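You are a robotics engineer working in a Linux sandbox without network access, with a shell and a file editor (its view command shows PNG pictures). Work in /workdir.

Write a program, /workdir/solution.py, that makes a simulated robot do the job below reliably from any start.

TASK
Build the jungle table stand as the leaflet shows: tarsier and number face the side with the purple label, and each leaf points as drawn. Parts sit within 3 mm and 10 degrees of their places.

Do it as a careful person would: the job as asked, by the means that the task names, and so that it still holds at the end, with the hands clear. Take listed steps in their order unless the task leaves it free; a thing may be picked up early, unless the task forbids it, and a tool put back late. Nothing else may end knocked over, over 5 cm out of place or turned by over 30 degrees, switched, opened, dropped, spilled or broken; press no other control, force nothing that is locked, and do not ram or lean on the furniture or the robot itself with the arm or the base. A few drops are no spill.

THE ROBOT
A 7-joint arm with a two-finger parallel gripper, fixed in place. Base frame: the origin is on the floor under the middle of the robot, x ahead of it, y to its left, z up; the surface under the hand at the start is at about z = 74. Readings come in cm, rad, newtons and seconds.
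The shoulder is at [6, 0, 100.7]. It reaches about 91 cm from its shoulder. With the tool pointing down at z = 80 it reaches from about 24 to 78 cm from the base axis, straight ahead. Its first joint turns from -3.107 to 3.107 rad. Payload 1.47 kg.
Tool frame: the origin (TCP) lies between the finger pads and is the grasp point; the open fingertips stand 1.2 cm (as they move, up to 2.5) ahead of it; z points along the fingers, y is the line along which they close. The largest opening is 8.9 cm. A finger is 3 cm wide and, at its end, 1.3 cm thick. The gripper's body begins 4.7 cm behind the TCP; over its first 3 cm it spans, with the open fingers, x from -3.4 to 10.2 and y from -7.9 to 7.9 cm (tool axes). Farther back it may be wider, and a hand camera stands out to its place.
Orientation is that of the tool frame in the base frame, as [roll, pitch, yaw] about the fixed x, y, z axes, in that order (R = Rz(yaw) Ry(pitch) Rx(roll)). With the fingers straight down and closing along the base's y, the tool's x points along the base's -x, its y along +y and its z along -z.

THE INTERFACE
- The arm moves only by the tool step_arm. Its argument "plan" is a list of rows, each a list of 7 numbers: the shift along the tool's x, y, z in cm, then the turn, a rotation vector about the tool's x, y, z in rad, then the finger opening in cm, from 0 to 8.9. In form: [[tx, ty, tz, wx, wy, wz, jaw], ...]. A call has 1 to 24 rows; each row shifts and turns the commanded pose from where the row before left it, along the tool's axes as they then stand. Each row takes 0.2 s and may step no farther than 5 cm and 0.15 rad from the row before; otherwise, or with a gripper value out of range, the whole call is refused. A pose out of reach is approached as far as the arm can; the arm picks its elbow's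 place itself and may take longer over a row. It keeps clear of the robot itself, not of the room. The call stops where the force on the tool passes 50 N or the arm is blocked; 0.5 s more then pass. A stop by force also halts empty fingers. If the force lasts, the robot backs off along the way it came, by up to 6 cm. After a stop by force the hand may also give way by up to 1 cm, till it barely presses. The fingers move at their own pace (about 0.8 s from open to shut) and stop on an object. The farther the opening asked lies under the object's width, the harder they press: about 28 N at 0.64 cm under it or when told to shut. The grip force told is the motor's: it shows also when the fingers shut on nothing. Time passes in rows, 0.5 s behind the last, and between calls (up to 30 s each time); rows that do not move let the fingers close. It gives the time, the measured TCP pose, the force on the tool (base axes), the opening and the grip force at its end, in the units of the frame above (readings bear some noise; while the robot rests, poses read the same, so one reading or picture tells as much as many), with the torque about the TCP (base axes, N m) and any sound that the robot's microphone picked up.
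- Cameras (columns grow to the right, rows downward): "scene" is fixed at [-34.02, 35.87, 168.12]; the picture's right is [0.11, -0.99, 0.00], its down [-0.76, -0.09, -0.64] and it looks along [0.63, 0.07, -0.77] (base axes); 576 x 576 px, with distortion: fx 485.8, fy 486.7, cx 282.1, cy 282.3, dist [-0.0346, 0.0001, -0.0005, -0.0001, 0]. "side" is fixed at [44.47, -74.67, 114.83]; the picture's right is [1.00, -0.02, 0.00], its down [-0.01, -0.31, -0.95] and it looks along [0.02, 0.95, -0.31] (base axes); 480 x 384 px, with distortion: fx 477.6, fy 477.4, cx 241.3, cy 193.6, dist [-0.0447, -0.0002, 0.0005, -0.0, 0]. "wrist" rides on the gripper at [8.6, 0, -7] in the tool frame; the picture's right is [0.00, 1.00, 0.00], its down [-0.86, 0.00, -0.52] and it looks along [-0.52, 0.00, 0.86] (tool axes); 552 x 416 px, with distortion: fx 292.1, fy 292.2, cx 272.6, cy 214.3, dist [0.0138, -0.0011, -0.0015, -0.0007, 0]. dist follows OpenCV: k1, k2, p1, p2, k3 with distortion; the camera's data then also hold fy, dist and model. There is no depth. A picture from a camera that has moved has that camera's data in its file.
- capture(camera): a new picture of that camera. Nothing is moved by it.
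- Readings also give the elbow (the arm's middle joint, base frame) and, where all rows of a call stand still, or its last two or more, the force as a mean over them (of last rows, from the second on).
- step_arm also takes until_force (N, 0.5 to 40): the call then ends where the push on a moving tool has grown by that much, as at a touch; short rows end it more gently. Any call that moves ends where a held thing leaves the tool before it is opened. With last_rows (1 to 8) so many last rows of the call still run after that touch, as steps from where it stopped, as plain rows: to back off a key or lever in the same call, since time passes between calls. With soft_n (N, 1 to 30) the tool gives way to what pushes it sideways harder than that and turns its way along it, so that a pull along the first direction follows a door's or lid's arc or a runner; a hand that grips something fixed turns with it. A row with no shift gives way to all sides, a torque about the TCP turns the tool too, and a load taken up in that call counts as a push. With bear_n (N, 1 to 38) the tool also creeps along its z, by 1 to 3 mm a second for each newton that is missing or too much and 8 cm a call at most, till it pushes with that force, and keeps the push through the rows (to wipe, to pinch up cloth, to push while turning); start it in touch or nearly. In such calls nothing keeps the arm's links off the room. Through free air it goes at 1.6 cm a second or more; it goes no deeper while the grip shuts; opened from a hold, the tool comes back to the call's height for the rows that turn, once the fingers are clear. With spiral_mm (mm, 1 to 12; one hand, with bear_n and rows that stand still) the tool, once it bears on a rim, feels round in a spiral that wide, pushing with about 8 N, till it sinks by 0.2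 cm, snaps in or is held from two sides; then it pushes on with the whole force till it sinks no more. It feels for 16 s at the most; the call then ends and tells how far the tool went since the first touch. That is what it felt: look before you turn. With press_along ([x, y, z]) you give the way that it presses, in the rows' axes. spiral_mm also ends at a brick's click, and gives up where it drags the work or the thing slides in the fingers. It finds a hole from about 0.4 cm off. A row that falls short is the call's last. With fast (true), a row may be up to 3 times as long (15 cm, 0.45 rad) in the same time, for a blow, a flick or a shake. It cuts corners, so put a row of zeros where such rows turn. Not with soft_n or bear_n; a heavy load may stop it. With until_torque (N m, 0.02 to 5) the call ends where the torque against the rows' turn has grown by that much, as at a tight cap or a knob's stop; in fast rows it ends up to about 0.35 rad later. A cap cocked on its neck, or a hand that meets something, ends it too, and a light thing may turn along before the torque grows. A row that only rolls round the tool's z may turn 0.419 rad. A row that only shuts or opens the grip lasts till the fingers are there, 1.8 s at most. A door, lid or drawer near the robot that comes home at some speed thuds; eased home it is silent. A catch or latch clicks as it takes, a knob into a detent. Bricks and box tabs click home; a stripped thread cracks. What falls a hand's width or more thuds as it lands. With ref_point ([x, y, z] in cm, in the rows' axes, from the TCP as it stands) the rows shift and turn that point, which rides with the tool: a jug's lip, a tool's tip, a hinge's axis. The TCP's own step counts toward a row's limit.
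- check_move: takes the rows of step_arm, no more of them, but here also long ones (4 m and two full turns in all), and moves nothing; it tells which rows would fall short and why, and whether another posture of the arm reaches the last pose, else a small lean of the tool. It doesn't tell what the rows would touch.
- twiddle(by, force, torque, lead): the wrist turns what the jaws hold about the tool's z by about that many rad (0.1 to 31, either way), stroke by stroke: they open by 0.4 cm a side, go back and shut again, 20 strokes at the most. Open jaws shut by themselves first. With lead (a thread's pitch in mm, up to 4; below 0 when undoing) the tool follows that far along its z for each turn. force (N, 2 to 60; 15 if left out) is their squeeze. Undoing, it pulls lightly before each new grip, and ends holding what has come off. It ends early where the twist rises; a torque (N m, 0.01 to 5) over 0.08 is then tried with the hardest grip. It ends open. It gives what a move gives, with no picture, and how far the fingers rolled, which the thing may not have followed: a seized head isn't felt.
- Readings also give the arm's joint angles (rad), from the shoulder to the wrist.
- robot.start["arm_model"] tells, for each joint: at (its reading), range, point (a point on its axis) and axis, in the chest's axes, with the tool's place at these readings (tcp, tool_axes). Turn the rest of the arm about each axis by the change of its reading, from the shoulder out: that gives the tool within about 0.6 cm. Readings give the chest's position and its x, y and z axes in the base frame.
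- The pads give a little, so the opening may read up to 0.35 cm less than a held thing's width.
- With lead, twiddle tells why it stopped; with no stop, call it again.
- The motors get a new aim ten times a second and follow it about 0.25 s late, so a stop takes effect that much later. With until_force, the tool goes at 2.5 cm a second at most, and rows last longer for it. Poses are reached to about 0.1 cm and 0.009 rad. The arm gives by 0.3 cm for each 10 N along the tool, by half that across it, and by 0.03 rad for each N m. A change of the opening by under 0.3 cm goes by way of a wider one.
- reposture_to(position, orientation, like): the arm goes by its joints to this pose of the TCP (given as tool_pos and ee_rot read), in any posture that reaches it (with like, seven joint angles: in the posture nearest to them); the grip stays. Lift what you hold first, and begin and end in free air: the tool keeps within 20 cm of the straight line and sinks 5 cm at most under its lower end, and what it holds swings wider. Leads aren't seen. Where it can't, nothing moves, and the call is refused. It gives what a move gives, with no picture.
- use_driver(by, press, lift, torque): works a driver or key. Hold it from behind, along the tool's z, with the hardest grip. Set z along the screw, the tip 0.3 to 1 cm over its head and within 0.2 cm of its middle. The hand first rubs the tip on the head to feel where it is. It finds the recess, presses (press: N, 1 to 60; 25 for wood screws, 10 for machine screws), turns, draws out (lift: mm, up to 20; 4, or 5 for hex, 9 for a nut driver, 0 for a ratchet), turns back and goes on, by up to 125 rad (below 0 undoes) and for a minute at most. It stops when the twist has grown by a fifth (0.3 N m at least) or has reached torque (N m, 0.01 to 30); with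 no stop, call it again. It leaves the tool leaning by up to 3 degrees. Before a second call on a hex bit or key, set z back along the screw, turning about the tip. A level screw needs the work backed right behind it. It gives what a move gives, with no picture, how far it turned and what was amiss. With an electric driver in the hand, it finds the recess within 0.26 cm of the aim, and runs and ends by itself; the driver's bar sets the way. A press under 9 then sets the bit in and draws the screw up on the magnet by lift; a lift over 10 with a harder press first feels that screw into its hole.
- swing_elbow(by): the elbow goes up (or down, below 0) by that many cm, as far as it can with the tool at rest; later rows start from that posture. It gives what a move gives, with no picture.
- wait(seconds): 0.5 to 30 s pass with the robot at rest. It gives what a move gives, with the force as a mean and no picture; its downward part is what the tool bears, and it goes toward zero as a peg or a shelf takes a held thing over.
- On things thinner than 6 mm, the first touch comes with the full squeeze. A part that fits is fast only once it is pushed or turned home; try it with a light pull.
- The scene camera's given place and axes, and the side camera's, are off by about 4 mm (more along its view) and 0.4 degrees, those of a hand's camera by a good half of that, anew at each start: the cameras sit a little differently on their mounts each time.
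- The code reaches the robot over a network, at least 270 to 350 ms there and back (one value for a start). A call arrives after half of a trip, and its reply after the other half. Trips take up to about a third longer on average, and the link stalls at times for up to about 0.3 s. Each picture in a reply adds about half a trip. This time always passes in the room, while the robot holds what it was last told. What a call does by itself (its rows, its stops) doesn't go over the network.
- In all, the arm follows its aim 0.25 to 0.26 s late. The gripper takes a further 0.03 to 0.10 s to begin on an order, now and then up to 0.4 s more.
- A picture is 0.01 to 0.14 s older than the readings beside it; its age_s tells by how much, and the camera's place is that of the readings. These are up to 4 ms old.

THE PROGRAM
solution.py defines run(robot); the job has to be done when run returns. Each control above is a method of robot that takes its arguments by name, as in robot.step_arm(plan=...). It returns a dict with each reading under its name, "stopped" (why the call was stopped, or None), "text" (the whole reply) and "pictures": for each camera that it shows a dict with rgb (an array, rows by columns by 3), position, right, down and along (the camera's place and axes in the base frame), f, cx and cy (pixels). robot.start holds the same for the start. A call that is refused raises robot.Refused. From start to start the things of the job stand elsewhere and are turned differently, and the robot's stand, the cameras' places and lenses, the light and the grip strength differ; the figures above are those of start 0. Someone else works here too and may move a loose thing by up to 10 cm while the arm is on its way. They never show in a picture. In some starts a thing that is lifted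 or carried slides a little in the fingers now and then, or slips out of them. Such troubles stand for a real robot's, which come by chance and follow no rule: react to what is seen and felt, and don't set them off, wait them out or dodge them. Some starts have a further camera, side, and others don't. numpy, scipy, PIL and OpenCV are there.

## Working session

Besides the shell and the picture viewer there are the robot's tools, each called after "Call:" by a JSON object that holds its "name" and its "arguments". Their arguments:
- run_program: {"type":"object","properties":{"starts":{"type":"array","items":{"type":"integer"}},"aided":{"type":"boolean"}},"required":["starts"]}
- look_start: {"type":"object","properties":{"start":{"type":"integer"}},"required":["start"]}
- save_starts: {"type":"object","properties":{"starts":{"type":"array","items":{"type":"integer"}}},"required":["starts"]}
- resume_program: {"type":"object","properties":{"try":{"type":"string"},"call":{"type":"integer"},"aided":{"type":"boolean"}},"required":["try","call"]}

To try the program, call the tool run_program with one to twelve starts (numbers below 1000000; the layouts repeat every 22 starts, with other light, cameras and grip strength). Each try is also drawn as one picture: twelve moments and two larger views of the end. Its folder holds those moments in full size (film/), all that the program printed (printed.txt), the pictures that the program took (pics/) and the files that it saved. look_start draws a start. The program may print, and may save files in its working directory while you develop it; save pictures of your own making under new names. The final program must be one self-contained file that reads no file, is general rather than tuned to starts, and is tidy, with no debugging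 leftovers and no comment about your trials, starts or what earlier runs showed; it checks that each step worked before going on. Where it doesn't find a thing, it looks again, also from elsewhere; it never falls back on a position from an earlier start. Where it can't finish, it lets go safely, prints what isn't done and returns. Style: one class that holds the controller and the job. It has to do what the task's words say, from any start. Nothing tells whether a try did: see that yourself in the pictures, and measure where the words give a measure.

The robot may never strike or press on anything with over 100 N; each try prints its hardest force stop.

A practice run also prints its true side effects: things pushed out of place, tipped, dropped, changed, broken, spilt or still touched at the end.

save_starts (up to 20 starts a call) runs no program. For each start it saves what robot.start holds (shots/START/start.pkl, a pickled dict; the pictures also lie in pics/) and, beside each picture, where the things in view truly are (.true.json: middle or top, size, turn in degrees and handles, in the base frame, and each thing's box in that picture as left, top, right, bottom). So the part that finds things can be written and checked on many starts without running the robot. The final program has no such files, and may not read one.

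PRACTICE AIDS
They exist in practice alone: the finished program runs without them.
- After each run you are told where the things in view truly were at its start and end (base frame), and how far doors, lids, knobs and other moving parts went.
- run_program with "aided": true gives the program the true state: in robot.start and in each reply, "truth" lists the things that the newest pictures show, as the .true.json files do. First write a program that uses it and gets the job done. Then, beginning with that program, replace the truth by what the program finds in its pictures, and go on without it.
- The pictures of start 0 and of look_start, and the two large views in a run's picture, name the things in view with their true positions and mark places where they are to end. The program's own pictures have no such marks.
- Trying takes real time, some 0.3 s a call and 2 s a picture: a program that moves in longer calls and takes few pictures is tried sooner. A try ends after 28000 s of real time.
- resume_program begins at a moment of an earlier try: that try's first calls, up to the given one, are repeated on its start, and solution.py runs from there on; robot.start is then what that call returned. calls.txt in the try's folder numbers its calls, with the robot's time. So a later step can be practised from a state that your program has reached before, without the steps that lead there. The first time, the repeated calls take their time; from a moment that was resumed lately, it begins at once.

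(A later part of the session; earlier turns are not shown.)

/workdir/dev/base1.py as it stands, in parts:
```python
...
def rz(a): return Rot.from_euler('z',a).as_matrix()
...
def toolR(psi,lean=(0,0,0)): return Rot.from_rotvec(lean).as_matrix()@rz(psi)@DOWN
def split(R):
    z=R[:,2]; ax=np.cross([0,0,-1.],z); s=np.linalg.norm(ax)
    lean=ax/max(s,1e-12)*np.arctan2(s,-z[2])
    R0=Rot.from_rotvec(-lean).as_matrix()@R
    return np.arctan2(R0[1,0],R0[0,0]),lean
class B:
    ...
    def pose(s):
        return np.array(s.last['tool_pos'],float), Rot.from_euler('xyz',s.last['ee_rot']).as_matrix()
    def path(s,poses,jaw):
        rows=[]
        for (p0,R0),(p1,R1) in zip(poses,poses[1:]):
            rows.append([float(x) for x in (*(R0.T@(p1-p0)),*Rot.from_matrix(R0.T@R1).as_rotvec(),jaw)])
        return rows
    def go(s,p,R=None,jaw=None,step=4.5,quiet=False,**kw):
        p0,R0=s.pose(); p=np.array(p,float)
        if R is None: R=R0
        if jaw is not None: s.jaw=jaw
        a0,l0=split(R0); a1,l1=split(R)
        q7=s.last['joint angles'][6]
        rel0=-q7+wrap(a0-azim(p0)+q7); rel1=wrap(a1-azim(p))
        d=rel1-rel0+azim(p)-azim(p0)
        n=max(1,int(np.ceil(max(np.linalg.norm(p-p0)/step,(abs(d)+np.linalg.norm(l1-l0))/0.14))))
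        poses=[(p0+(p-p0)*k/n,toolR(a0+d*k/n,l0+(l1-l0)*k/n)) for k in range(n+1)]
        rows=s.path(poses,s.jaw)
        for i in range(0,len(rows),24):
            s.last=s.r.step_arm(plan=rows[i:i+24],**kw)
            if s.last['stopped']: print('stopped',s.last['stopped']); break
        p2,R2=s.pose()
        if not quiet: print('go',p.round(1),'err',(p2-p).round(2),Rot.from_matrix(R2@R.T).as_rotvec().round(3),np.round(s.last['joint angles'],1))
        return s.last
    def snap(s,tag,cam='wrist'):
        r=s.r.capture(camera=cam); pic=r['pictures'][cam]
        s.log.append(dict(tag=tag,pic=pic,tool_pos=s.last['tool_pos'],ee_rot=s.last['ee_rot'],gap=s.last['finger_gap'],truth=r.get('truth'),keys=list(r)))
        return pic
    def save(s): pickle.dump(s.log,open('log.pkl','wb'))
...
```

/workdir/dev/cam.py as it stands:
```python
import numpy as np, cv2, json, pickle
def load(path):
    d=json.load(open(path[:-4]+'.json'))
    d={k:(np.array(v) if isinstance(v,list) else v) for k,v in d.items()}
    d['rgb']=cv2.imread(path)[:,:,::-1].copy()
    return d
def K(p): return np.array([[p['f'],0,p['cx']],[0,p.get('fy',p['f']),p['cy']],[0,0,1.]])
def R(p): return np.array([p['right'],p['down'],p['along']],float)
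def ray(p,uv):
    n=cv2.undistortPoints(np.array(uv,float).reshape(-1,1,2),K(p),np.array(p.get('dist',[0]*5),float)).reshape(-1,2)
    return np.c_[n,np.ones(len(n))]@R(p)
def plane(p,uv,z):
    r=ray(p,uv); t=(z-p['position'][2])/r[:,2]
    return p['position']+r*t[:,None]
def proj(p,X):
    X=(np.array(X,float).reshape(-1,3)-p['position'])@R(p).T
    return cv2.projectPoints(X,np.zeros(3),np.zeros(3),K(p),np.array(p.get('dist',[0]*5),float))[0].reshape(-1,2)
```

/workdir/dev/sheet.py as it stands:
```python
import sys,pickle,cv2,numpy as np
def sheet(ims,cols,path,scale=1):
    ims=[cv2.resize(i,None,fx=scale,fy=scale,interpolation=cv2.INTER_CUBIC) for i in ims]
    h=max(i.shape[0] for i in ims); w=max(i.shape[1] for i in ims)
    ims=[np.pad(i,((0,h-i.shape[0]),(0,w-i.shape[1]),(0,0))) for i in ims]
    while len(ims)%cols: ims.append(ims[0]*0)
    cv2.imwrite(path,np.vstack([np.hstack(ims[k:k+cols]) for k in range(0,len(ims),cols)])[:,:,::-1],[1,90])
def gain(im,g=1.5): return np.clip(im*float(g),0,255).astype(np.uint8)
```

View /workdir/v/a.jpg

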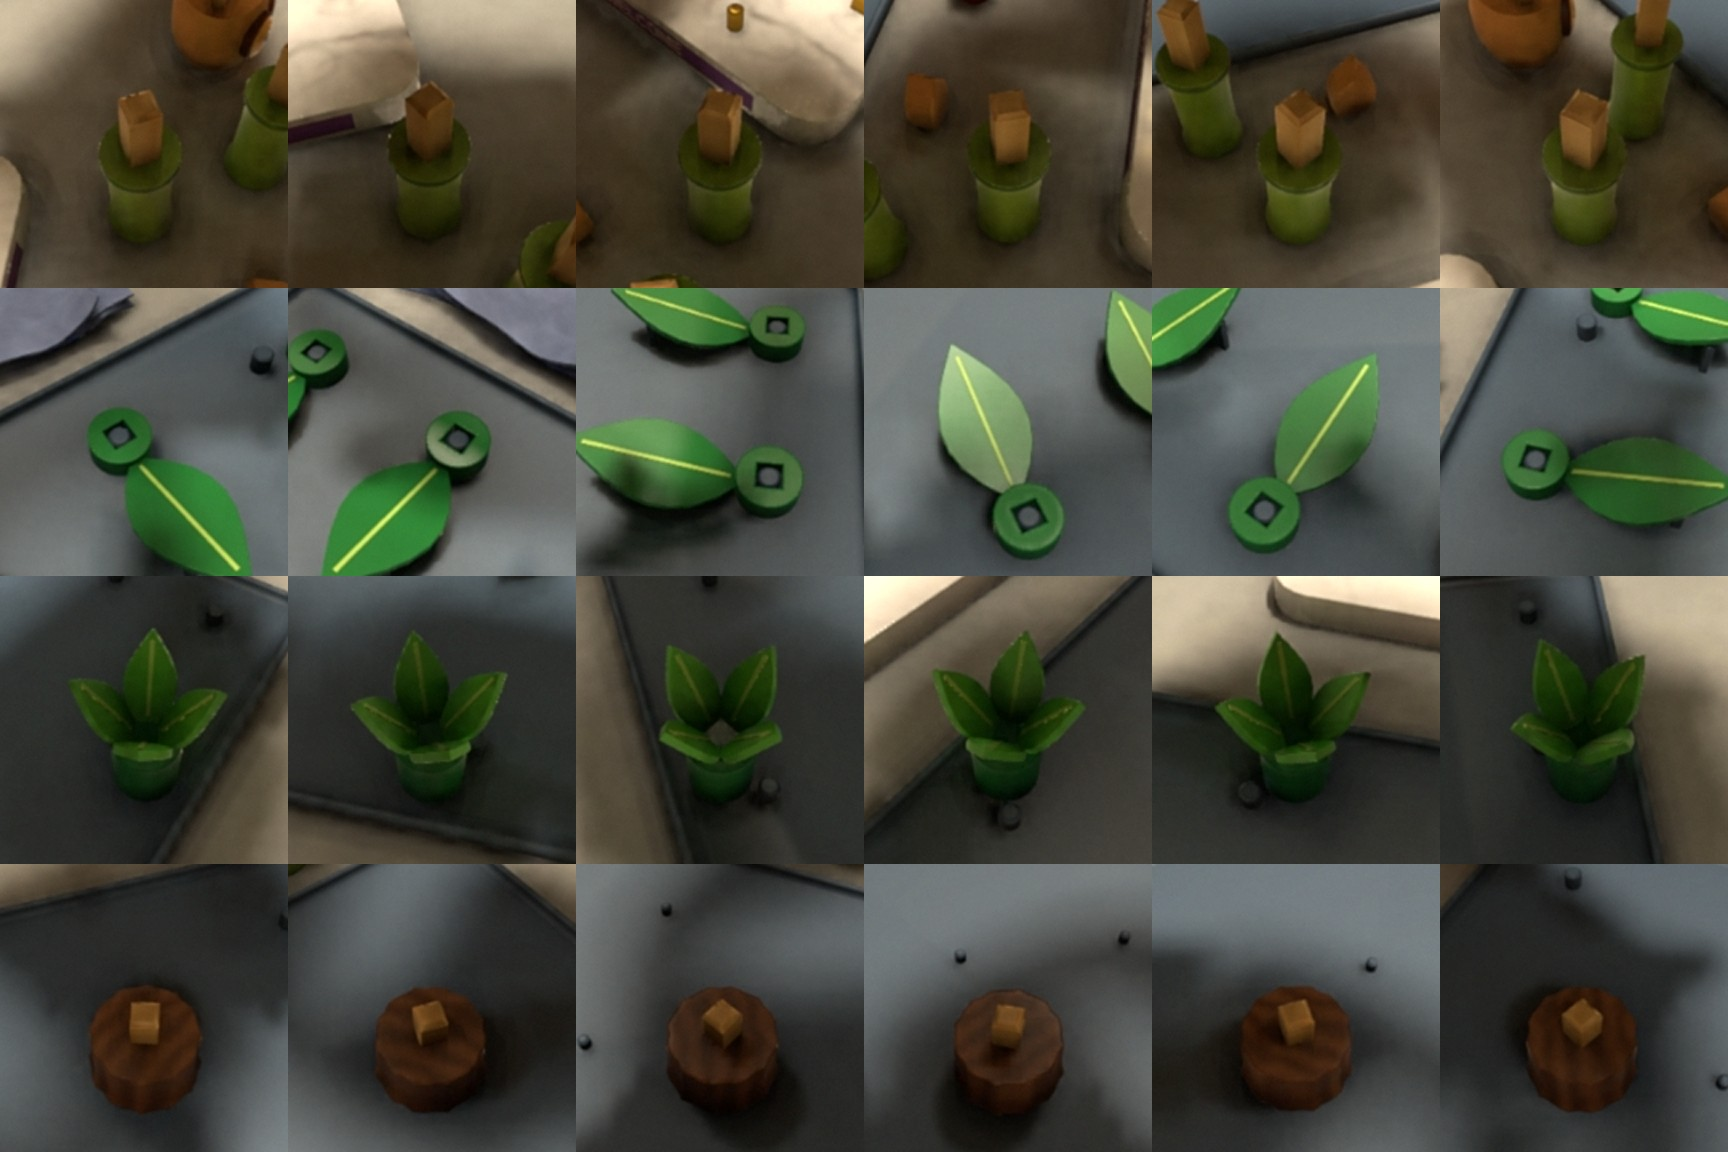

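View /workdir/v/b.jpg

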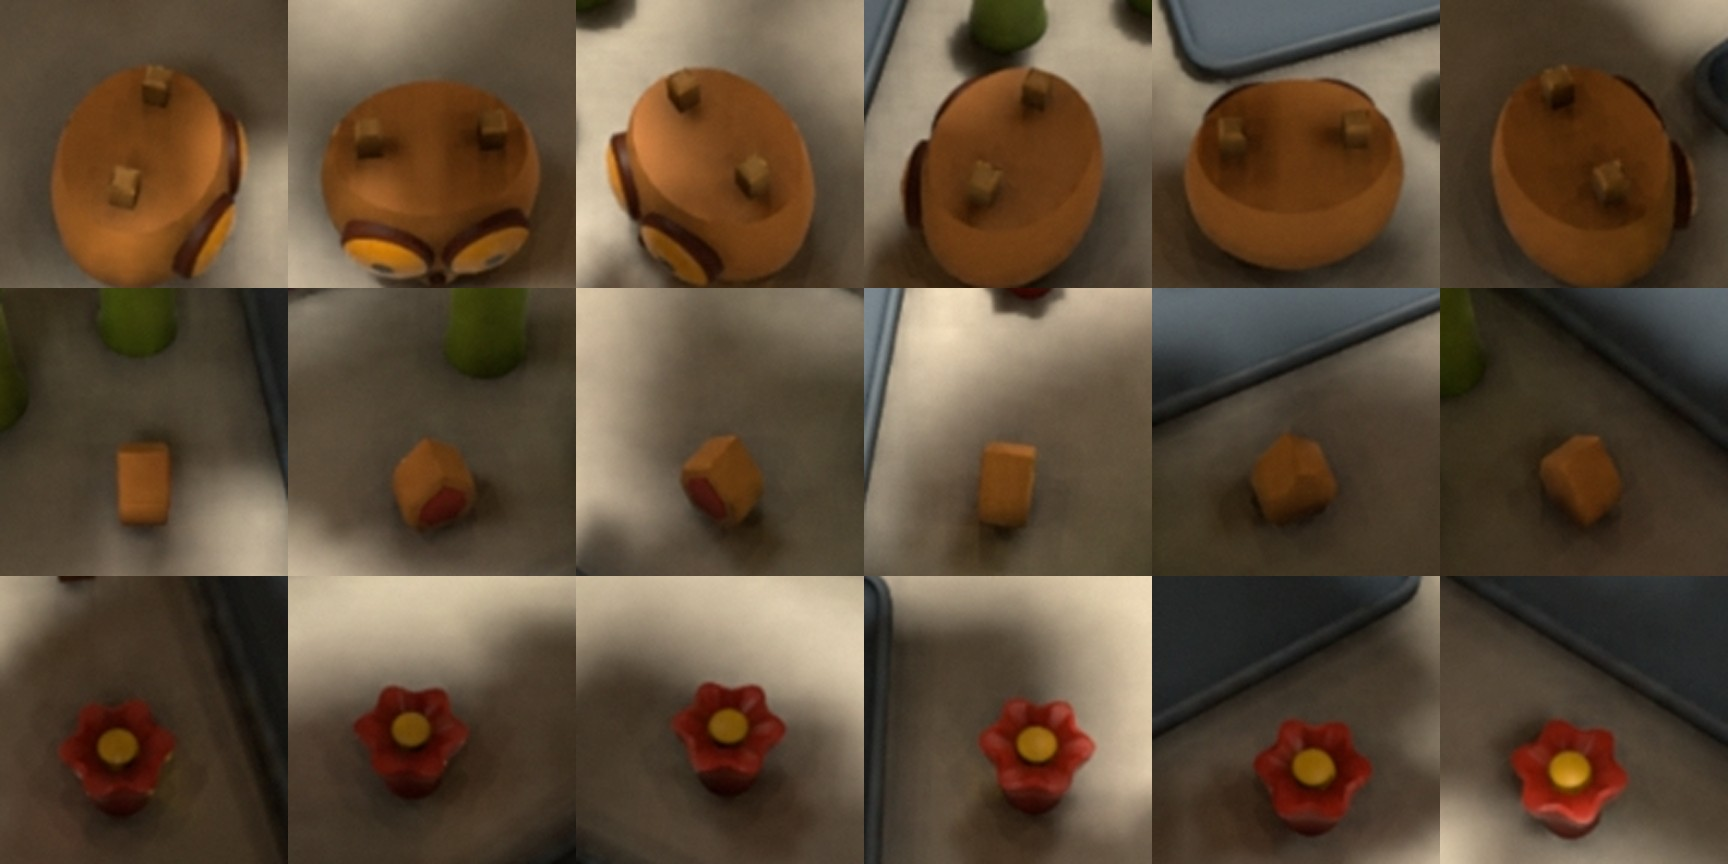

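View /workdir/v/c.jpg

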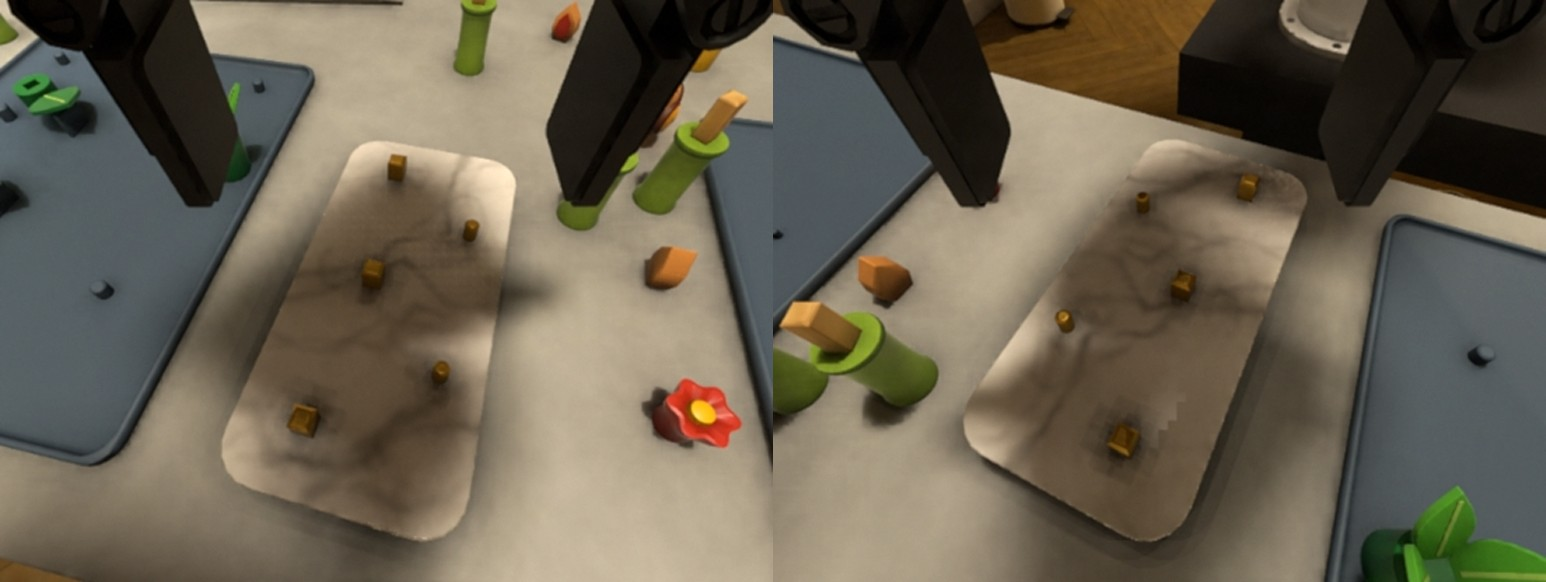

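```bash
cd /workdir; cat > dev/t1.py <<'E'
import sys; sys.path.insert(0,'dev')
from cam import *; from sheet import *
from scipy.spatial.transform import Rotation as Rot
L=pickle.load(open('runs/006_start1/log.pkl','rb'))[:6]
Rp=Rot.from_euler('z',-3,degrees=True).as_matrix(); c=np.array([40.6,-4.5,0])
for l in L:
    p=l['pic']; im=p['rgb'].astype(float)+2
    s=(im[...,0]-im[...,2])/im.sum(2)
    m=((s>0.36)&(im[...,1]/im[...,0]>0.5)).astype(np.uint8)
    n,lab,st,cen=cv2.connectedComponentsWithStats(m)
    out=[]
    for k in range(1,n):
        if st[k,4]<30: continue
        X=(plane(p,[cen[k]],77.0)[0]-c)@Rp
        if abs(X[0])<10 and abs(X[1])<5: out.append((X[:2].round(2).tolist(),int(st[k,4])))
    print(sorted(out))
    Rt=Rot.from_euler('xyz',l['ee_rot']).as_matrix()
    print('   ',(Rt.T@(p['position']-l['tool_pos'])).round(2),(Rt.T@p['along']).round(4),(Rt.T@p['right']).round(4))
print(p['position'],p['along'],l['tool_pos'],l['ee_rot'])
E
python3 dev/t1.py
```

```text
[([-8.03, 1.83], 278), ([-4.42, -3.49], 129), ([-0.15, 1.05], 263), ([4.1, -3.43], 100), ([7.78, 1.88], 156)]
    [ 8.61 -0.07 -7.  ] [-5.174e-01 -5.000e-04  8.558e-01] [-2.000e-04  9.999e-01  5.000e-04]
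[([-8.06, 1.78], 212), ([-4.29, -3.54], 161), ([0.01, 0.99], 229), ([4.31, -3.47], 146), ([8.04, 1.87], 235)]
    [ 8.61 -0.   -6.99] [-5.175e-01 -7.000e-04  8.557e-01] [-0.003  1.    -0.001]
[([-8.04, 1.92], 208), ([-4.14, -3.41], 114), ([0.07, 1.13], 270), ([4.37, -3.32], 139), ([8.0, 1.97], 323)]
    [ 8.57  0.06 -6.98] [-0.5177 -0.0019  0.8557] [-2.2e-03  1.0e+00  9.0e-04]
[([-8.0, 1.94], 191), ([-4.15, -3.26], 95), ([0.04, 1.17], 256), ([4.36, -3.23], 117), ([8.0, 1.97], 329)]
    [ 8.58  0.11 -7.  ] [-0.5175 -0.0028  0.8558] [-0.0029  1.      0.0015]
[([-8.11, 1.9], 281), ([-4.33, -3.23], 104), ([-0.12, 1.22], 232), ([4.21, -3.14], 71), ([7.89, 2.07], 318)]
    [ 8.5   0.09 -6.99] [-0.5163 -0.0015  0.8565] [-3.2000e-03  1.0001e+00 -2.0000e-04]
[([-8.06, 1.74], 257), ([-4.43, -3.41], 123), ([-0.14, 1.04], 230), ([4.1, -3.33], 59), ([7.74, 1.89], 156)]
    [ 8.5  -0.01 -7.01] [-0.5156 -0.0012  0.8567] [-3.500e-03  9.999e-01 -6.000e-04]
[30.51  0.62 95.24] [ 0.4614 -0.234  -0.8557] [38.1, -3.23, 88.25] [3.137, 0.002, 2.667]
```

```bash
cd /workdir; cat dev/base1.py > solution.py; cat >> solution.py <<'E'
def run(robot):
    b=B(robot)
    def show(tag,r,p=None):
        b.last=r; P,R=b.pose(); a,l=split(R)
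        print(tag,r['clock'],P if p is None else (P-p).round(2),round(a,3),l.round(3)[:2],'F',r['ft_force'],'gap',r['finger_gap'],r['finger_force'],r['stopped'])
    b.go([35,-10,105],toolR(0))
    p=np.array([30,-12,90.]); b.go(p,toolR(0)); show('a',b.last,p)
    show('wait',robot.wait(seconds=0.5),p); show('wait',robot.wait(seconds=2),p)
    for k in range(3): show('zero',robot.step_arm(plan=[[0,0,0,0,0,0,8.9]]),p)
    for k in range(5): show('x.02',robot.step_arm(plan=[[0.02,0,0,0,0,0,8.9]]),p)
    for k in range(3): show('x.1',robot.step_arm(plan=[[0.1,0,0,0,0,0,8.9]]),p)
    for k in range(3): show('x-.1',robot.step_arm(plan=[[-0.1,0,0,0,0,0,8.9]]),p)
    for k in range(4): b.go(p,toolR(0),quiet=True); show('corr',b.last,p)
    for k in range(3): show('z1',robot.step_arm(plan=[[0,0,1,0,0,0,8.9]]),p)
    q=np.array([40,-14.5,80.]); 
    b.go([58,8,90],toolR(0),jaw=0)
    for jaw in (0,1.3,2.6,4.5,6,8.9):
        b.go([60,8,79],toolR(0),jaw=jaw,quiet=True); b.go([60,8,79],toolR(0),quiet=True)
        if jaw in (0,2.6): b.snap('jaw')
        b.go([60,8,74.5],toolR(0),step=0.3,until_force=3,quiet=True); show('touch',b.last)
    print(b.last['text'])
    b.go([60,8,90],toolR(0))
    b.save()
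E
```

```text
(no output)
```

Call:
{"name": "run_program", "arguments": {"starts": [1]}}

```text
start 1: the program ran to its end; ended at 73 s after 47 calls; force stops 0; side effects: none; picture: runs/007_start1/film.png
truly, at the start (base frame, cm): marble plinth middle [40.6, -4.5, 75.8], turned -3.0 degrees; bamboo cane middle [60.5, 37.4, 77.9], turned -93.0 degrees; bamboo cane middle [65.1, -5.9, 77.9], turned 87.0 degrees; bamboo cane middle [54.8, 39.5, 77.9], turned 5.0 degrees; bamboo cane middle [52.2, -20.0, 77.9], turned 137.0 degrees; bamboo cane middle [49.8, -15.0, 77.9], turned -68.0 degrees; bamboo leaf middle [51.2, 24.2, 76.0], turned -117.0 degrees; bamboo leaf middle [42.0, 24.7, 75.9], turned -90.0 degrees; bamboo leaf middle [34.0, 24.7, 75.9], turned -90.0 degrees; leaf crown middle [48.5, 9.0, 77.6], turned -154.0 degrees; number sign middle [69.4, -24.9, 77.8], turned -32.0 degrees; tree stump middle [51.1, -35.0, 76.4], turned 159.0 degrees; tarsier body middle [69.5, -48.0, 76.8], turned -87.0 degrees; tarsier head middle [59.4, -18.6, 76.4], turned -14.0 degrees; tarsier ear middle [71.2, -13.8, 75.5], turned -116.0 degrees; tarsier ear middle [45.6, -19.5, 75.5], turned -5.0 degrees
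truly, at the end (base frame, cm): marble plinth middle [40.6, -4.5, 75.8], turned -3.0 degrees; bamboo cane middle [60.5, 37.4, 77.9], turned -93.0 degrees; bamboo cane middle [65.1, -5.9, 77.9], turned 87.0 degrees; bamboo cane middle [54.8, 39.5, 77.9], turned 5.0 degrees; bamboo cane middle [52.2, -20.0, 77.9], turned 137.0 degrees; bamboo cane middle [49.8, -15.0, 77.9], turned -68.0 degrees; bamboo leaf middle [51.2, 24.3, 76.0], turned -117.0 degrees; bamboo leaf middle [42.0, 24.7, 75.9], turned -90.0 degrees; bamboo leaf middle [34.0, 24.7, 75.9], turned -90.0 degrees; leaf crown middle [48.5, 9.0, 77.6], turned -154.0 degrees; number sign middle [69.4, -24.9, 77.8], turned -32.0 degrees; tree stump middle [51.1, -35.0, 76.4], turned 159.0 degrees; tarsier body middle [69.5, -48.0, 76.8], turned -87.0 degrees; tarsier head middle [59.4, -18.6, 76.4], turned -14.0 degrees; tarsier ear middle [71.2, -13.8, 75.5], turned -116.0 degrees; tarsier ear middle [45.6, -19.5, 75.5], turned -5.0 degrees
 along as the tool got
touch 48.4 [60.06  7.99 77.51] 0.004 [-0.004 -0.002] F [-0.8, -0.1, 0.8] gap 1.29 0.0 stopped in row 8: the force on the tool changed by as much as was asked; the commanded pose now lies on the row's line, as far along as the tool got
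stopped stopped in row 7: the force on the tool changed by as much as was asked; the commanded pose now lies on the row's line, as far along as the tool got
touch 54.2 [59.92  7.98 77.49] -0.002 [-0.001 -0.003] F [-0.3, -0.3, -0.1] gap 2.58 0.0 stopped in row 7: the force on the tool changed by as much as was asked; the commanded pose now lies on the row's line, as far along as the tool got
stopped stopped in row 8: the force on the tool changed by as much as was asked; the commanded pose now lies on the row's line, as far along as the tool got
touch 59.5 [59.94  7.98 77.33] -0.002 [0.006 0.004] F [-0.1, 0.9, 1.1] gap 4.49 0.1 stopped in row 8: the force on the tool changed by as much as was asked; the commanded pose now lies on the row's line, as far along as the tool got
stopped stopped in row 8: the force on the tool changed by as much as was asked; the commanded pose now lies on the row's line, as far along as the tool got
touch 64.6 [60.03  7.94 77.08] -0.002 [ 0.002 -0.005] F [0.3, 0.8, 0.6] gap 5.99 0.1 stopped in row 8: the force on the tool changed by as much as was asked; the commanded pose now lies on the row's line, as far along as the tool got
stopped stopped in row 12: the force on the tool changed by as much as was asked; the commanded pose now lies on the row's line, as far along as the tool got
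touch 70.8 [60.03  8.   76.2 ] 0.005 [0.006 0.002] F [-0.8, -0.9, 0.7] gap 8.88 0.2 stopped in row 12: the force on the tool changed by as much as was asked; the commanded pose now lies on the row's line, as far along as the tool got
clock: 70.8
tool_pos: [60.03, 8.0, 76.2]
ee_rot: [-3.136, 0.002, 0.005]
ft_force: [-0.8, -0.9, 0.7]
wrist_torque: [-0.01, 0.01, -0.01]
finger_gap: 8.88
finger_force: 0.2
joint angles: [0.127, 0.548, 0.019, 1.927, -0.009, 0.668, 0.145]
elbow: [25.48, 2.61, 122.98]
joints allow a turn about the tool's z of: [3.491, -3.84]
chest position: [-0.01, -0.0, 100.71]
chest axes: [[1.0, 0.0, 0.0], [0.0, 1.0, 0.0], [0.0, 0.0, 1.0]]
stopped in row 12: the force on the tool changed by as much as was asked; the commanded pose now lies on the row's line, as far along as the tool got
go [60.  8. 90.] err [-0.05 -0.04 -0.01] [-0.004  0.001 -0.003] [ 0.1  0.3  0.   1.8 -0.   1.   0.2]
```

```bash
cd /workdir; head -30 runs/007_start1/printed.txt | cut -c1-150; python3 -c "
import sys; sys.path.insert(0,'dev')
from sheet import *
L=pickle.load(open('runs/007_start1/log.pkl','rb'))
sheet([gain(l['pic']['rgb'][::-1,::-1],1.5) for l in L],2,'v/c.jpg',1.2)
"
```

```text
go [ 35. -10. 105.] err [ 0.02  0.   -0.1 ] [-0.004  0.     0.   ] [-0.1 -0.6 -0.2  2.3 -0.1  1.4 -0.2]
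go [ 30. -12.  90.] err [ 0.04 -0.03  0.09] [ 0.004  0.003 -0.004] [-0.2 -0.7 -0.3  2.8 -0.2  1.  -0.3]
a 7.1 [ 0.04 -0.03  0.09] -0.004 [0.004 0.003] F [0.0, 0.4, 0.1] gap 8.85 0.3 None
wait 8.5 [-0.03  0.03  0.1 ] -0.004 [0.002 0.003] F [-0.2, -0.3, -0.2] gap 8.85 0.2 None
wait 11.5 [-0.03  0.03  0.1 ] -0.004 [0.002 0.003] F [1.3, 1.4, -0.1] gap 8.85 0.0 None
zero 12.7 [-0.03  0.03  0.1 ] -0.004 [0.002 0.003] F [-0.3, 0.5, -0.7] gap 8.85 0.1 None
zero 13.8 [-0.04  0.03  0.1 ] -0.004 [0.002 0.003] F [-0.9, 0.8, -1.2] gap 8.85 0.1 None
zero 14.9 [-0.03  0.03  0.1 ] -0.004 [0.002 0.003] F [0.7, -1.0, -0.8] gap 8.85 0.0 None
x.02 15.9 [-0.03  0.03  0.1 ] -0.004 [0.002 0.003] F [0.7, -0.3, 0.7] gap 8.85 0.1 None
x.02 17.0 [-0.03  0.03  0.1 ] -0.004 [0.002 0.003] F [0.2, -0.5, -0.1] gap 8.85 0.1 None
x.02 18.2 [-0.03  0.03  0.1 ] -0.004 [0.002 0.003] F [0.4, 0.1, 0.4] gap 8.85 0.0 None
x.02 19.4 [0.12 0.06 0.09] -0.004 [0.002 0.003] F [-0.2, 1.0, 0.3] gap 8.85 0.1 None
x.02 20.6 [0.12 0.06 0.1 ] -0.004 [0.002 0.003] F [0.0, -0.1, 0.0] gap 8.85 0.0 None
x.1 21.7 [0.12 0.06 0.1 ] -0.004 [0.002 0.003] F [0.0, 0.4, 0.7] gap 8.85 0.2 None
x.1 22.8 [0.24 0.07 0.08] -0.004 [0.002 0.003] F [-0.5, 0.1, -0.4] gap 8.85 0.1 None
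x.1 23.9 [0.4  0.08 0.09] -0.004 [0.002 0.003] F [-1.1, -1.1, 0.5] gap 8.85 0.1 None
x-.1 25.0 [0.27 0.05 0.09] -0.004 [0.002 0.003] F [-0.4, 1.0, 0.0] gap 8.85 0.1 None
x-.1 26.1 [ 0.18 -0.01  0.1 ] -0.004 [0.002 0.003] F [1.0, -0.1, -0.2] gap 8.85 0.0 None
x-.1 27.2 [0.09 0.05 0.08] -0.004 [0.002 0.003] F [0.3, -0.7, -0.1] gap 8.85 0.0 None
corr 28.3 [ 0.05 -0.03 -0.01] -0.004 [0.002 0.003] F [0.4, -0.9, 0.1] gap 8.85 0.0 None
corr 29.4 [-0.01  0.03 -0.01] 0.005 [-0.004 -0.003] F [-0.1, 0.0, -0.3] gap 8.85 0.1 None
corr 30.5 [0.01 0.   0.01] 0.005 [ 0.009 -0.002] F [0.0, 0.0, 0.6] gap 8.85 0.1 None
corr 31.6 [-0.1  -0.02  0.  ] -0.003 [-0.004 -0.004] F [0.5, -0.1, 0.8] gap 8.85 0.0 None
z1 32.7 [-0.13  0.02 -1.01] -0.003 [-0.004 -0.004] F [1.2, -0.2, -1.4] gap 8.85 0.1 None
z1 33.8 [-0.12  0.02 -2.02] -0.003 [-0.004 -0.002] F [-0.2, 0.5, 0.3] gap 8.85 0.0 None
z1 34.9 [-0.05 -0.02 -3.09] -0.003 [-0.004 -0.004] F [-0.1, -0.2, -0.5] gap 8.85 0.1 None
go [58.  8. 90.] err [ 0.12  0.   -0.12] [-0.006  0.002 -0.005] [ 0.1  0.3  0.   1.9 -0.   1.   0.2]
stopped stopped in row 8: the force on the tool changed by as much as was asked; the commanded pose now lies on the row's line, as far along as the to
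touch 43.2 [59.97  7.98 77.42] -0.005 [ 0.002 -0.007] F [0.0, -0.1, 0.6] gap 0.01 23.2 stopped in row 8: the force on the tool changed by as much as w
stopped stopped in row 8: the force on the tool changed by as much as was asked; the commanded pose now lies on the row's line, as far along as the to
```

View /workdir/v/c.jpg

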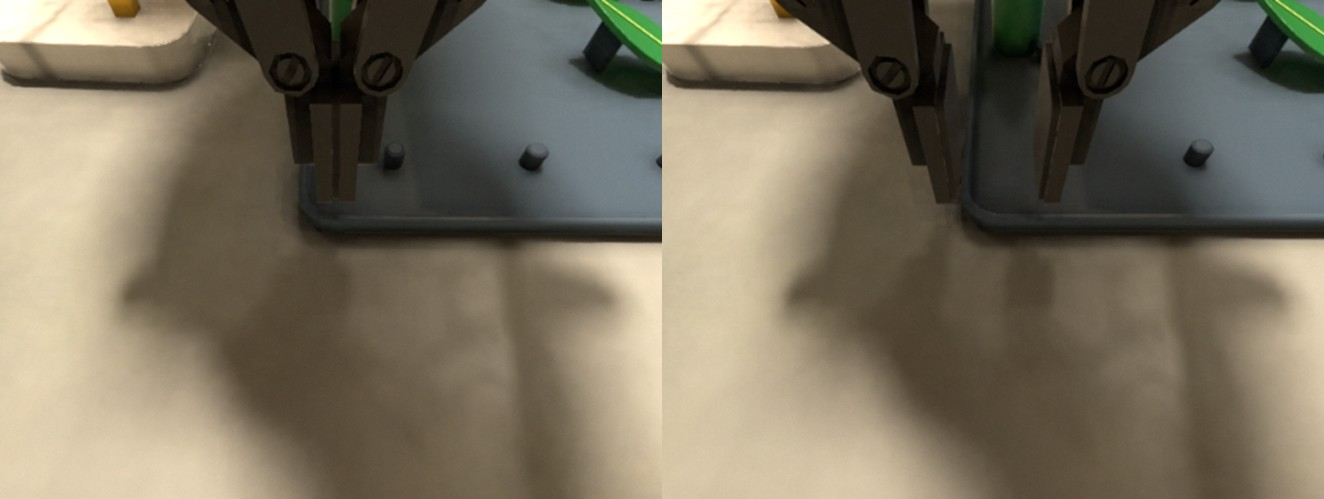

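```bash
cd /workdir
cat >> dev/base1.py <<'E'
    def show(s,tag,p=None):
        r=s.last; P,R=s.pose(); a,l=split(R)
        print(tag,r['clock'],P if p is None else (P-p).round(2),round(np.degrees(a),1),'F',r['ft_force'],'T',r['wrist_torque'],'gap',r['finger_gap'],r['finger_force'],(r['stopped'] or '')[:60],r.get('sound',''))
    def grip(s,jaw):
        s.jaw=jaw; s.last=s.r.step_arm(plan=[[0,0,0,0,0,0,jaw]]*3)
    def down(s,d,f,step=0.2,**kw):
        n=int(np.ceil(abs(d)/step)); s.last=s.r.step_arm(plan=[[0,0,d/n,0,0,0,s.jaw]]*n,until_force=f,**kw)
def tip(g): return -3+np.sqrt(5.5**2-(g/2-0.85)**2)
E
sed -i "s/print('stopped',s.last\['stopped'\]); break/quiet or print('stopped',s.last['stopped'][:70]); break/" dev/base1.py
cat dev/base1.py > solution.py; cat >> solution.py <<'E'
def run(robot):
    b=B(robot)
    Rp=rz(np.radians(-3)); c=np.array([40.6,-4.5,0])
    b.go([35,-10,105],toolR(0),quiet=True)
    psi=np.radians(159-180)
    b.go([51.1,-35,92],toolR(psi),jaw=6.5,quiet=True)
    zg=74.5+0.6+tip(4.5)
    b.go([51.1,-35,zg],toolR(psi),quiet=True); b.snap('pre'); b.grip(0); b.show('grip'); b.snap('grip')
    b.go([51.1,-35,92],quiet=True); b.show('lift'); b.snap('lift')
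    peg=c+Rp@[0,1.05,0]; seat=peg+[0,0,76.4+zg-74.5]
    psi=np.radians(-3)
    b.go(seat+[0,0,14],toolR(psi),quiet=True)
    for dx,dy,da in [(0,0,0),(0.1,0,0),(0.2,0,0),(0.3,0,0),(-0.1,0,0),(-0.2,0,0),(-0.3,0,0),(0,0.1,0),(0,0.2,0),(0,0.3,0),(0,-0.1,0),(0,-0.2,0),(0,-0.3,0),(0,0,5),(0,0,10),(0,0,15),(0,0,0)]:
        b.go(seat+[dx,dy,1.6],toolR(psi+np.radians(da)),quiet=True)
        if (dx,dy,da)==(0,0,0): b.snap('hover')
        b.down(1.9,5,0.1); b.show(str((dx,dy,da)),seat)
        if (dx,dy,da)==(0,0,0): print(b.last['text'][-300:])
        b.last=robot.step_arm(plan=[[0,0,-0.5,0,0,0,0]]*3)
    b.go(seat+[0,0,1.6],toolR(psi),quiet=True)
    for f in (4,8,8,8):
        b.down(1.9,f,0.1); b.show('push',seat); print([l for l in b.last['text'].split('\n') if 'sound' in l or 'click' in l])
    b.snap('in'); b.grip(6.5); b.go(seat+[0,0,8],quiet=True); b.snap('after')
    b.save()
E
```

```text
(no output)
```

Call:
{"name": "run_program", "arguments": {"starts": [1], "aided": true}}

```text
start 1: the program ran to its end; ended at 120 s after 71 calls; force stops 0; side effects: none; picture: runs/008_start1/film.png
truly, at the start (base frame, cm): marble plinth middle [40.6, -4.5, 75.8], turned -3.0 degrees; bamboo cane middle [60.5, 37.4, 77.9], turned -93.0 degrees; bamboo cane middle [65.1, -5.9, 77.9], turned 87.0 degrees; bamboo cane middle [54.8, 39.5, 77.9], turned 5.0 degrees; bamboo cane middle [52.2, -20.0, 77.9], turned 137.0 degrees; bamboo cane middle [49.8, -15.0, 77.9], turned -68.0 degrees; bamboo leaf middle [51.2, 24.2, 76.0], turned -117.0 degrees; bamboo leaf middle [42.0, 24.7, 75.9], turned -90.0 degrees; bamboo leaf middle [34.0, 24.7, 75.9], turned -90.0 degrees; leaf crown middle [48.5, 9.0, 77.6], turned -154.0 degrees; number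 sign middle [69.4, -24.9, 77.8], turned -32.0 degrees; tree stump middle [51.1, -35.0, 76.4], turned 159.0 degrees; tarsier body middle [69.5, -48.0, 76.8], turned -87.0 degrees; tarsier head middle [59.4, -18.6, 76.4], turned -14.0 degrees; tarsier ear middle [71.2, -13.8, 75.5], turned -116.0 degrees; tarsier ear middle [45.6, -19.5, 75.5], turned -5.0 degrees
truly, at the end (base frame, cm): marble plinth middle [40.5, -4.6, 75.8], turned -3.0 degrees; bamboo cane middle [60.5, 37.4, 77.9], turned -93.0 degrees; bamboo cane middle [65.1, -5.9, 77.9], turned 87.0 degrees; bamboo cane middle [54.8, 39.5, 77.9], turned 5.0 degrees; bamboo cane middle [52.2, -20.0, 77.9], turned 137.0 degrees; bamboo cane middle [49.8, -15.0, 77.9], turned -68.0 degrees; bamboo leaf middle [51.2, 24.2, 76.0], turned -117.0 degrees; bamboo leaf middle [42.0, 24.7, 75.9], turned -90.0 degrees; bamboo leaf middle [34.0, 24.7, 75.9], turned -90.0 degrees; leaf crown middle [48.5, 9.0, 77.6], turned -154.0 degrees; number sign middle [69.4, -24.9, 77.8], turned -32.0 degrees; tree stump middle [40.6, -3.3, 78.1], turned 177.0 degrees; tarsier body middle [69.5, -48.0, 76.8], turned -87.0 degrees; tarsier head middle [59.4, -18.6, 76.4], turned -14.0 degrees; tarsier ear middle [71.2, -13.8, 75.5], turned -116.0 degrees; tarsier ear middle [45.6, -19.5, 75.5], turned -5.0 degrees
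 much a 
(0, 0.1, 0) 60.9 [0.02 0.03 1.16] -2.8 F [-0.3, 0.0, 0.1] T [-0.01, 0.06, 0.01] gap 4.33 27.9 stopped in row 7: the force on the tool changed by as much a 
(0, 0.2, 0) 65.5 [-0.03  0.19  1.16] -2.9 F [-0.5, -0.4, -0.1] T [-0.02, 0.01, 0.01] gap 4.33 27.8 stopped in row 6: the force on the tool changed by as much a 
(0, 0.3, 0) 69.9 [-0.    0.36  1.36] -2.9 F [1.1, 0.2, 0.6] T [0.01, 0.01, -0.02] gap 4.33 27.2 stopped in row 4: the force on the tool changed by as much a 
(0, -0.1, 0) 75.3 [-0.01 -0.03  1.22] -3.1 F [0.1, 1.5, 0.7] T [0.03, 0.03, -0.01] gap 4.33 27.9 stopped in row 8: the force on the tool changed by as much a 
(0, -0.2, 0) 79.9 [ 0.04 -0.18  1.37] -3.1 F [0.5, 0.6, 0.6] T [0.0, 0.03, 0.0] gap 4.33 27.8 stopped in row 5: the force on the tool changed by as much a 
(0, -0.3, 0) 84.7 [ 0.13 -0.3   1.37] -3.1 F [0.4, 0.5, -0.5] T [0.0, 0.02, -0.02] gap 4.33 27.8 stopped in row 6: the force on the tool changed by as much a 
(0, 0, 5) 89.7 [-0.    0.04  1.19] 2.2 F [-0.6, 0.7, 0.4] T [0.01, -0.02, 0.0] gap 4.33 27.2 stopped in row 7: the force on the tool changed by as much a 
(0, 0, 10) 94.6 [ 0.04 -0.02  1.28] 6.9 F [-0.5, 0.5, -0.5] T [-0.02, 0.0, 0.0] gap 4.33 27.3 stopped in row 6: the force on the tool changed by as much a 
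(0, 0, 15) 99.0 [0.1  0.03 1.31] 12.1 F [0.5, -0.3, 0.2] T [0.02, 0.0, 0.0] gap 4.33 28.0 stopped in row 5: the force on the tool changed by as much a 
(0, 0, 0) 104.9 [0.02 0.   1.2 ] -3.0 F [0.3, -0.7, 0.0] T [0.04, -0.02, 0.03] gap 4.33 27.5 stopped in row 8: the force on the tool changed by as much a 
low a turn about the tool's z of: [3.142, -2.967]
chest position: [-0.01, -0.0, 100.71]
chest axes: [[1.0, 0.0, 0.0], [0.0, 1.0, 0.0], [0.0, 0.0, 1.0]]
stopped in row 8: the force on the tool changed by as much as was asked; the commanded pose now lies on the row's line, as far along as the tool got
push 109.8 [ 0.03 -0.01  1.22] -3.0 F [-0.5, 0.2, -0.3] T [-0.03, -0.01, 0.02] gap 4.33 27.7 stopped in row 6: the force on the tool changed by as much a 
[]
push 111.7 [ 0.04 -0.01  1.22] -3.0 F [0.9, 0.7, 0.5] T [0.02, -0.01, 0.01] gap 4.33 27.6 stopped in row 5: the force on the tool changed by as much a 
[]
push 113.5 [0.03 0.   1.21] -3.0 F [-0.2, -1.0, 0.7] T [-0.02, -0.01, -0.01] gap 4.33 27.9 stopped in row 5: the force on the tool changed by as much a 
[]
push 115.3 [0.03 0.   1.21] -3.0 F [-0.5, 0.2, -0.2] T [0.03, -0.01, 0.03] gap 4.33 27.8 stopped in row 5: the force on the tool changed by as much a 
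[]
```

```bash
cd /workdir; head -22 runs/008_start1/printed.txt | cut -c1-120; python3 -c "
import sys; sys.path.insert(0,'dev')
from sheet import *
L=pickle.load(open('runs/008_start1/log.pkl','rb'))
sheet([gain(l['pic']['rgb'][::-1,::-1][20:280,130:430],1.5) for l in L if l['tag']!='grip'],3,'v/c.jpg',1.6)
"
```

```text
grip 12.6 [ 51.11 -34.92  77.58] -21.0 F [-0.2, 0.6, 0.5] T [0.0, 0.02, -0.03] gap 4.33 27.8  
lift 14.9 [ 50.9  -34.99  91.82] -21.0 F [0.7, -1.0, -0.3] T [-0.01, -0.01, -0.02] gap 4.33 27.7  
(0, 0, 0) 22.5 [ 0.04 -0.04  1.22] -2.9 F [-0.5, 0.2, 0.3] T [0.04, 0.04, -0.03] gap 4.33 27.6 stopped in row 7: the for
low a turn about the tool's z of: [3.142, -2.967]
chest position: [-0.01, -0.0, 100.71]
chest axes: [[1.0, 0.0, 0.0], [0.0, 1.0, 0.0], [0.0, 0.0, 1.0]]
stopped in row 7: the force on the tool changed by as much as was asked; the commanded pose now lies on the row's line, 
(0.1, 0, 0) 27.2 [0.13 0.01 1.31] -2.9 F [0.8, -0.6, 0.1] T [-0.02, 0.05, 0.0] gap 4.33 27.0 stopped in row 5: the force
(0.2, 0, 0) 31.8 [0.17 0.05 1.32] -2.9 F [0.4, -0.9, -0.1] T [-0.04, 0.02, 0.02] gap 4.33 27.8 stopped in row 5: the for
(0.3, 0, 0) 36.7 [0.4  0.02 1.35] -3.3 F [0.2, 0.1, 0.6] T [0.02, -0.01, 0.03] gap 4.33 27.8 stopped in row 7: the force
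(-0.1, 0, 0) 44.3 [-0.09  0.07  0.04] -2.8 F [0.5, 0.4, -0.6] T [0.03, 0.02, -0.01] gap 4.33 27.1 stopped in row 19: the
(-0.2, 0, 0) 51.6 [-0.11  0.06 -0.03] -2.8 F [-0.3, 0.1, 0.6] T [0.0, 0.0, -0.01] gap 4.33 27.8 stopped in row 19: the f
(-0.3, 0, 0) 55.9 [-0.34 -0.06  1.36] -3.3 F [0.9, 0.4, -0.1] T [0.03, -0.02, 0.0] gap 4.33 28.1 stopped in row 4: the f
(0, 0.1, 0) 60.9 [0.02 0.03 1.16] -2.8 F [-0.3, 0.0, 0.1] T [-0.01, 0.06, 0.01] gap 4.33 27.9 stopped in row 7: the forc
(0, 0.2, 0) 65.5 [-0.03  0.19  1.16] -2.9 F [-0.5, -0.4, -0.1] T [-0.02, 0.01, 0.01] gap 4.33 27.8 stopped in row 6: the
(0, 0.3, 0) 69.9 [-0.    0.36  1.36] -2.9 F [1.1, 0.2, 0.6] T [0.01, 0.01, -0.02] gap 4.33 27.2 stopped in row 4: the fo
(0, -0.1, 0) 75.3 [-0.01 -0.03  1.22] -3.1 F [0.1, 1.5, 0.7] T [0.03, 0.03, -0.01] gap 4.33 27.9 stopped in row 8: the f
(0, -0.2, 0) 79.9 [ 0.04 -0.18  1.37] -3.1 F [0.5, 0.6, 0.6] T [0.0, 0.03, 0.0] gap 4.33 27.8 stopped in row 5: the forc
(0, -0.3, 0) 84.7 [ 0.13 -0.3   1.37] -3.1 F [0.4, 0.5, -0.5] T [0.0, 0.02, -0.02] gap 4.33 27.8 stopped in row 6: the f
(0, 0, 5) 89.7 [-0.    0.04  1.19] 2.2 F [-0.6, 0.7, 0.4] T [0.01, -0.02, 0.0] gap 4.33 27.2 stopped in row 7: the force
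(0, 0, 10) 94.6 [ 0.04 -0.02  1.28] 6.9 F [-0.5, 0.5, -0.5] T [-0.02, 0.0, 0.0] gap 4.33 27.3 stopped in row 6: the forc
(0, 0, 15) 99.0 [0.1  0.03 1.31] 12.1 F [0.5, -0.3, 0.2] T [0.02, 0.0, 0.0] gap 4.33 28.0 stopped in row 5: the force on
```

View /workdir/v/c.jpg

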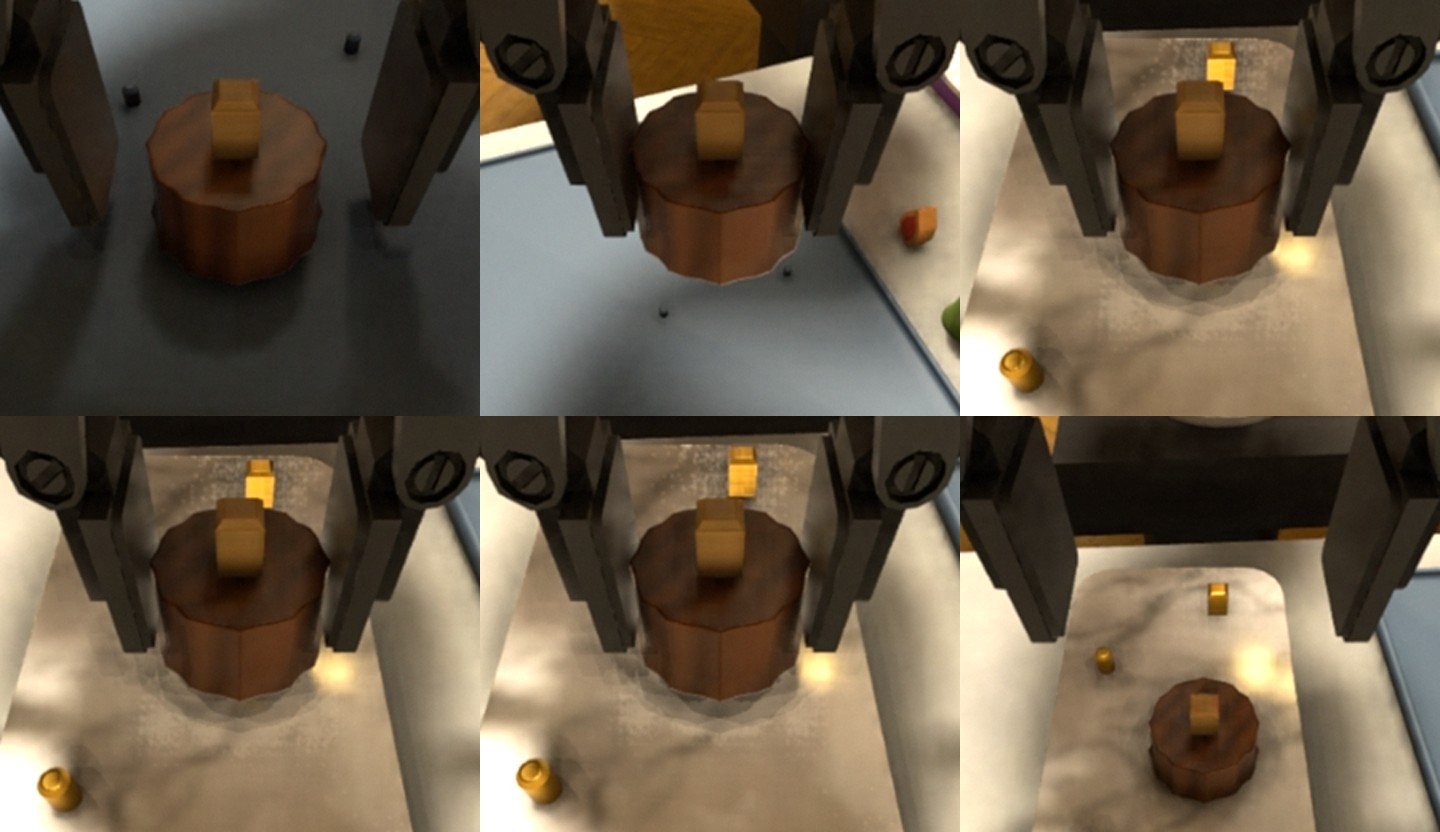

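```bash
cd /workdir; cat dev/base1.py > solution.py; cat >> solution.py <<'E'
def run(robot):
    b=B(robot)
    Rp=rz(np.radians(-3)); c=np.array([40.6,-4.5,0])
    b.go([35,-10,105],toolR(0),quiet=True)
    psi=np.radians(159-180)
    b.go([51.1,-35,92],toolR(psi),jaw=6.5,quiet=True)
    zg=74.5+0.6+tip(4.5)
    b.go([51.1,-35,zg],toolR(psi),quiet=True); b.grip(0)
    b.go([51.1,-35,92],quiet=True)
    peg=c+Rp@[-0.12,1.1,0]; seat=peg+[0,0,76.2+zg-74.5]
    psi=np.radians(-3)
    b.go(seat+[0,0,14],toolR(psi),quiet=True)
    Z=[[0,0,0,0,0,0,0]]
    out=open('out.txt','w')
    for mode in 'ABC':
      for dx,dy,da in [(0,0,0),(0.15,0,0),(0,-0.15,0),(0.15,0.15,0),(0,0,7),(-0.3,0,0),(0.25,-0.25,4)]:
        b.go(seat+[dx,dy,1.7],toolR(psi+np.radians(da)),quiet=True)
        t0=b.last['clock']
        if mode=='A': b.last=robot.step_arm(plan=Z*12,bear_n=6,soft_n=1.5)
        if mode=='B': b.last=robot.step_arm(plan=Z*6,bear_n=8,spiral_mm=4)
        if mode=='C': b.last=robot.step_arm(plan=[[0,0,0.1,0,0,0,0]]*19,soft_n=1.5,until_force=14)
        r=b.last; P,R=b.pose()
        print(mode,(dx,dy,da),round(r['clock']-t0,1),(P-seat).round(2),round(np.degrees(split(R)[0]),1),r['ft_force'],(r['stopped'] or '')[:50],[l[:200] for l in r['text'].split('\n')[12:] if not l.startswith('stopped in')],file=out)
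        b.last=robot.step_arm(plan=[[0,0,-0.6,0,0,0,0]]*3)
      b.snap('x'); print([(t['name'],t['centre'],t['yaw'],t['tilt']) for t in b.log[-1]['truth'] if t['name'] in('marble plinth','tree stump')],file=out)
    out.close(); b.save()
E
```

```text
(no output)
```

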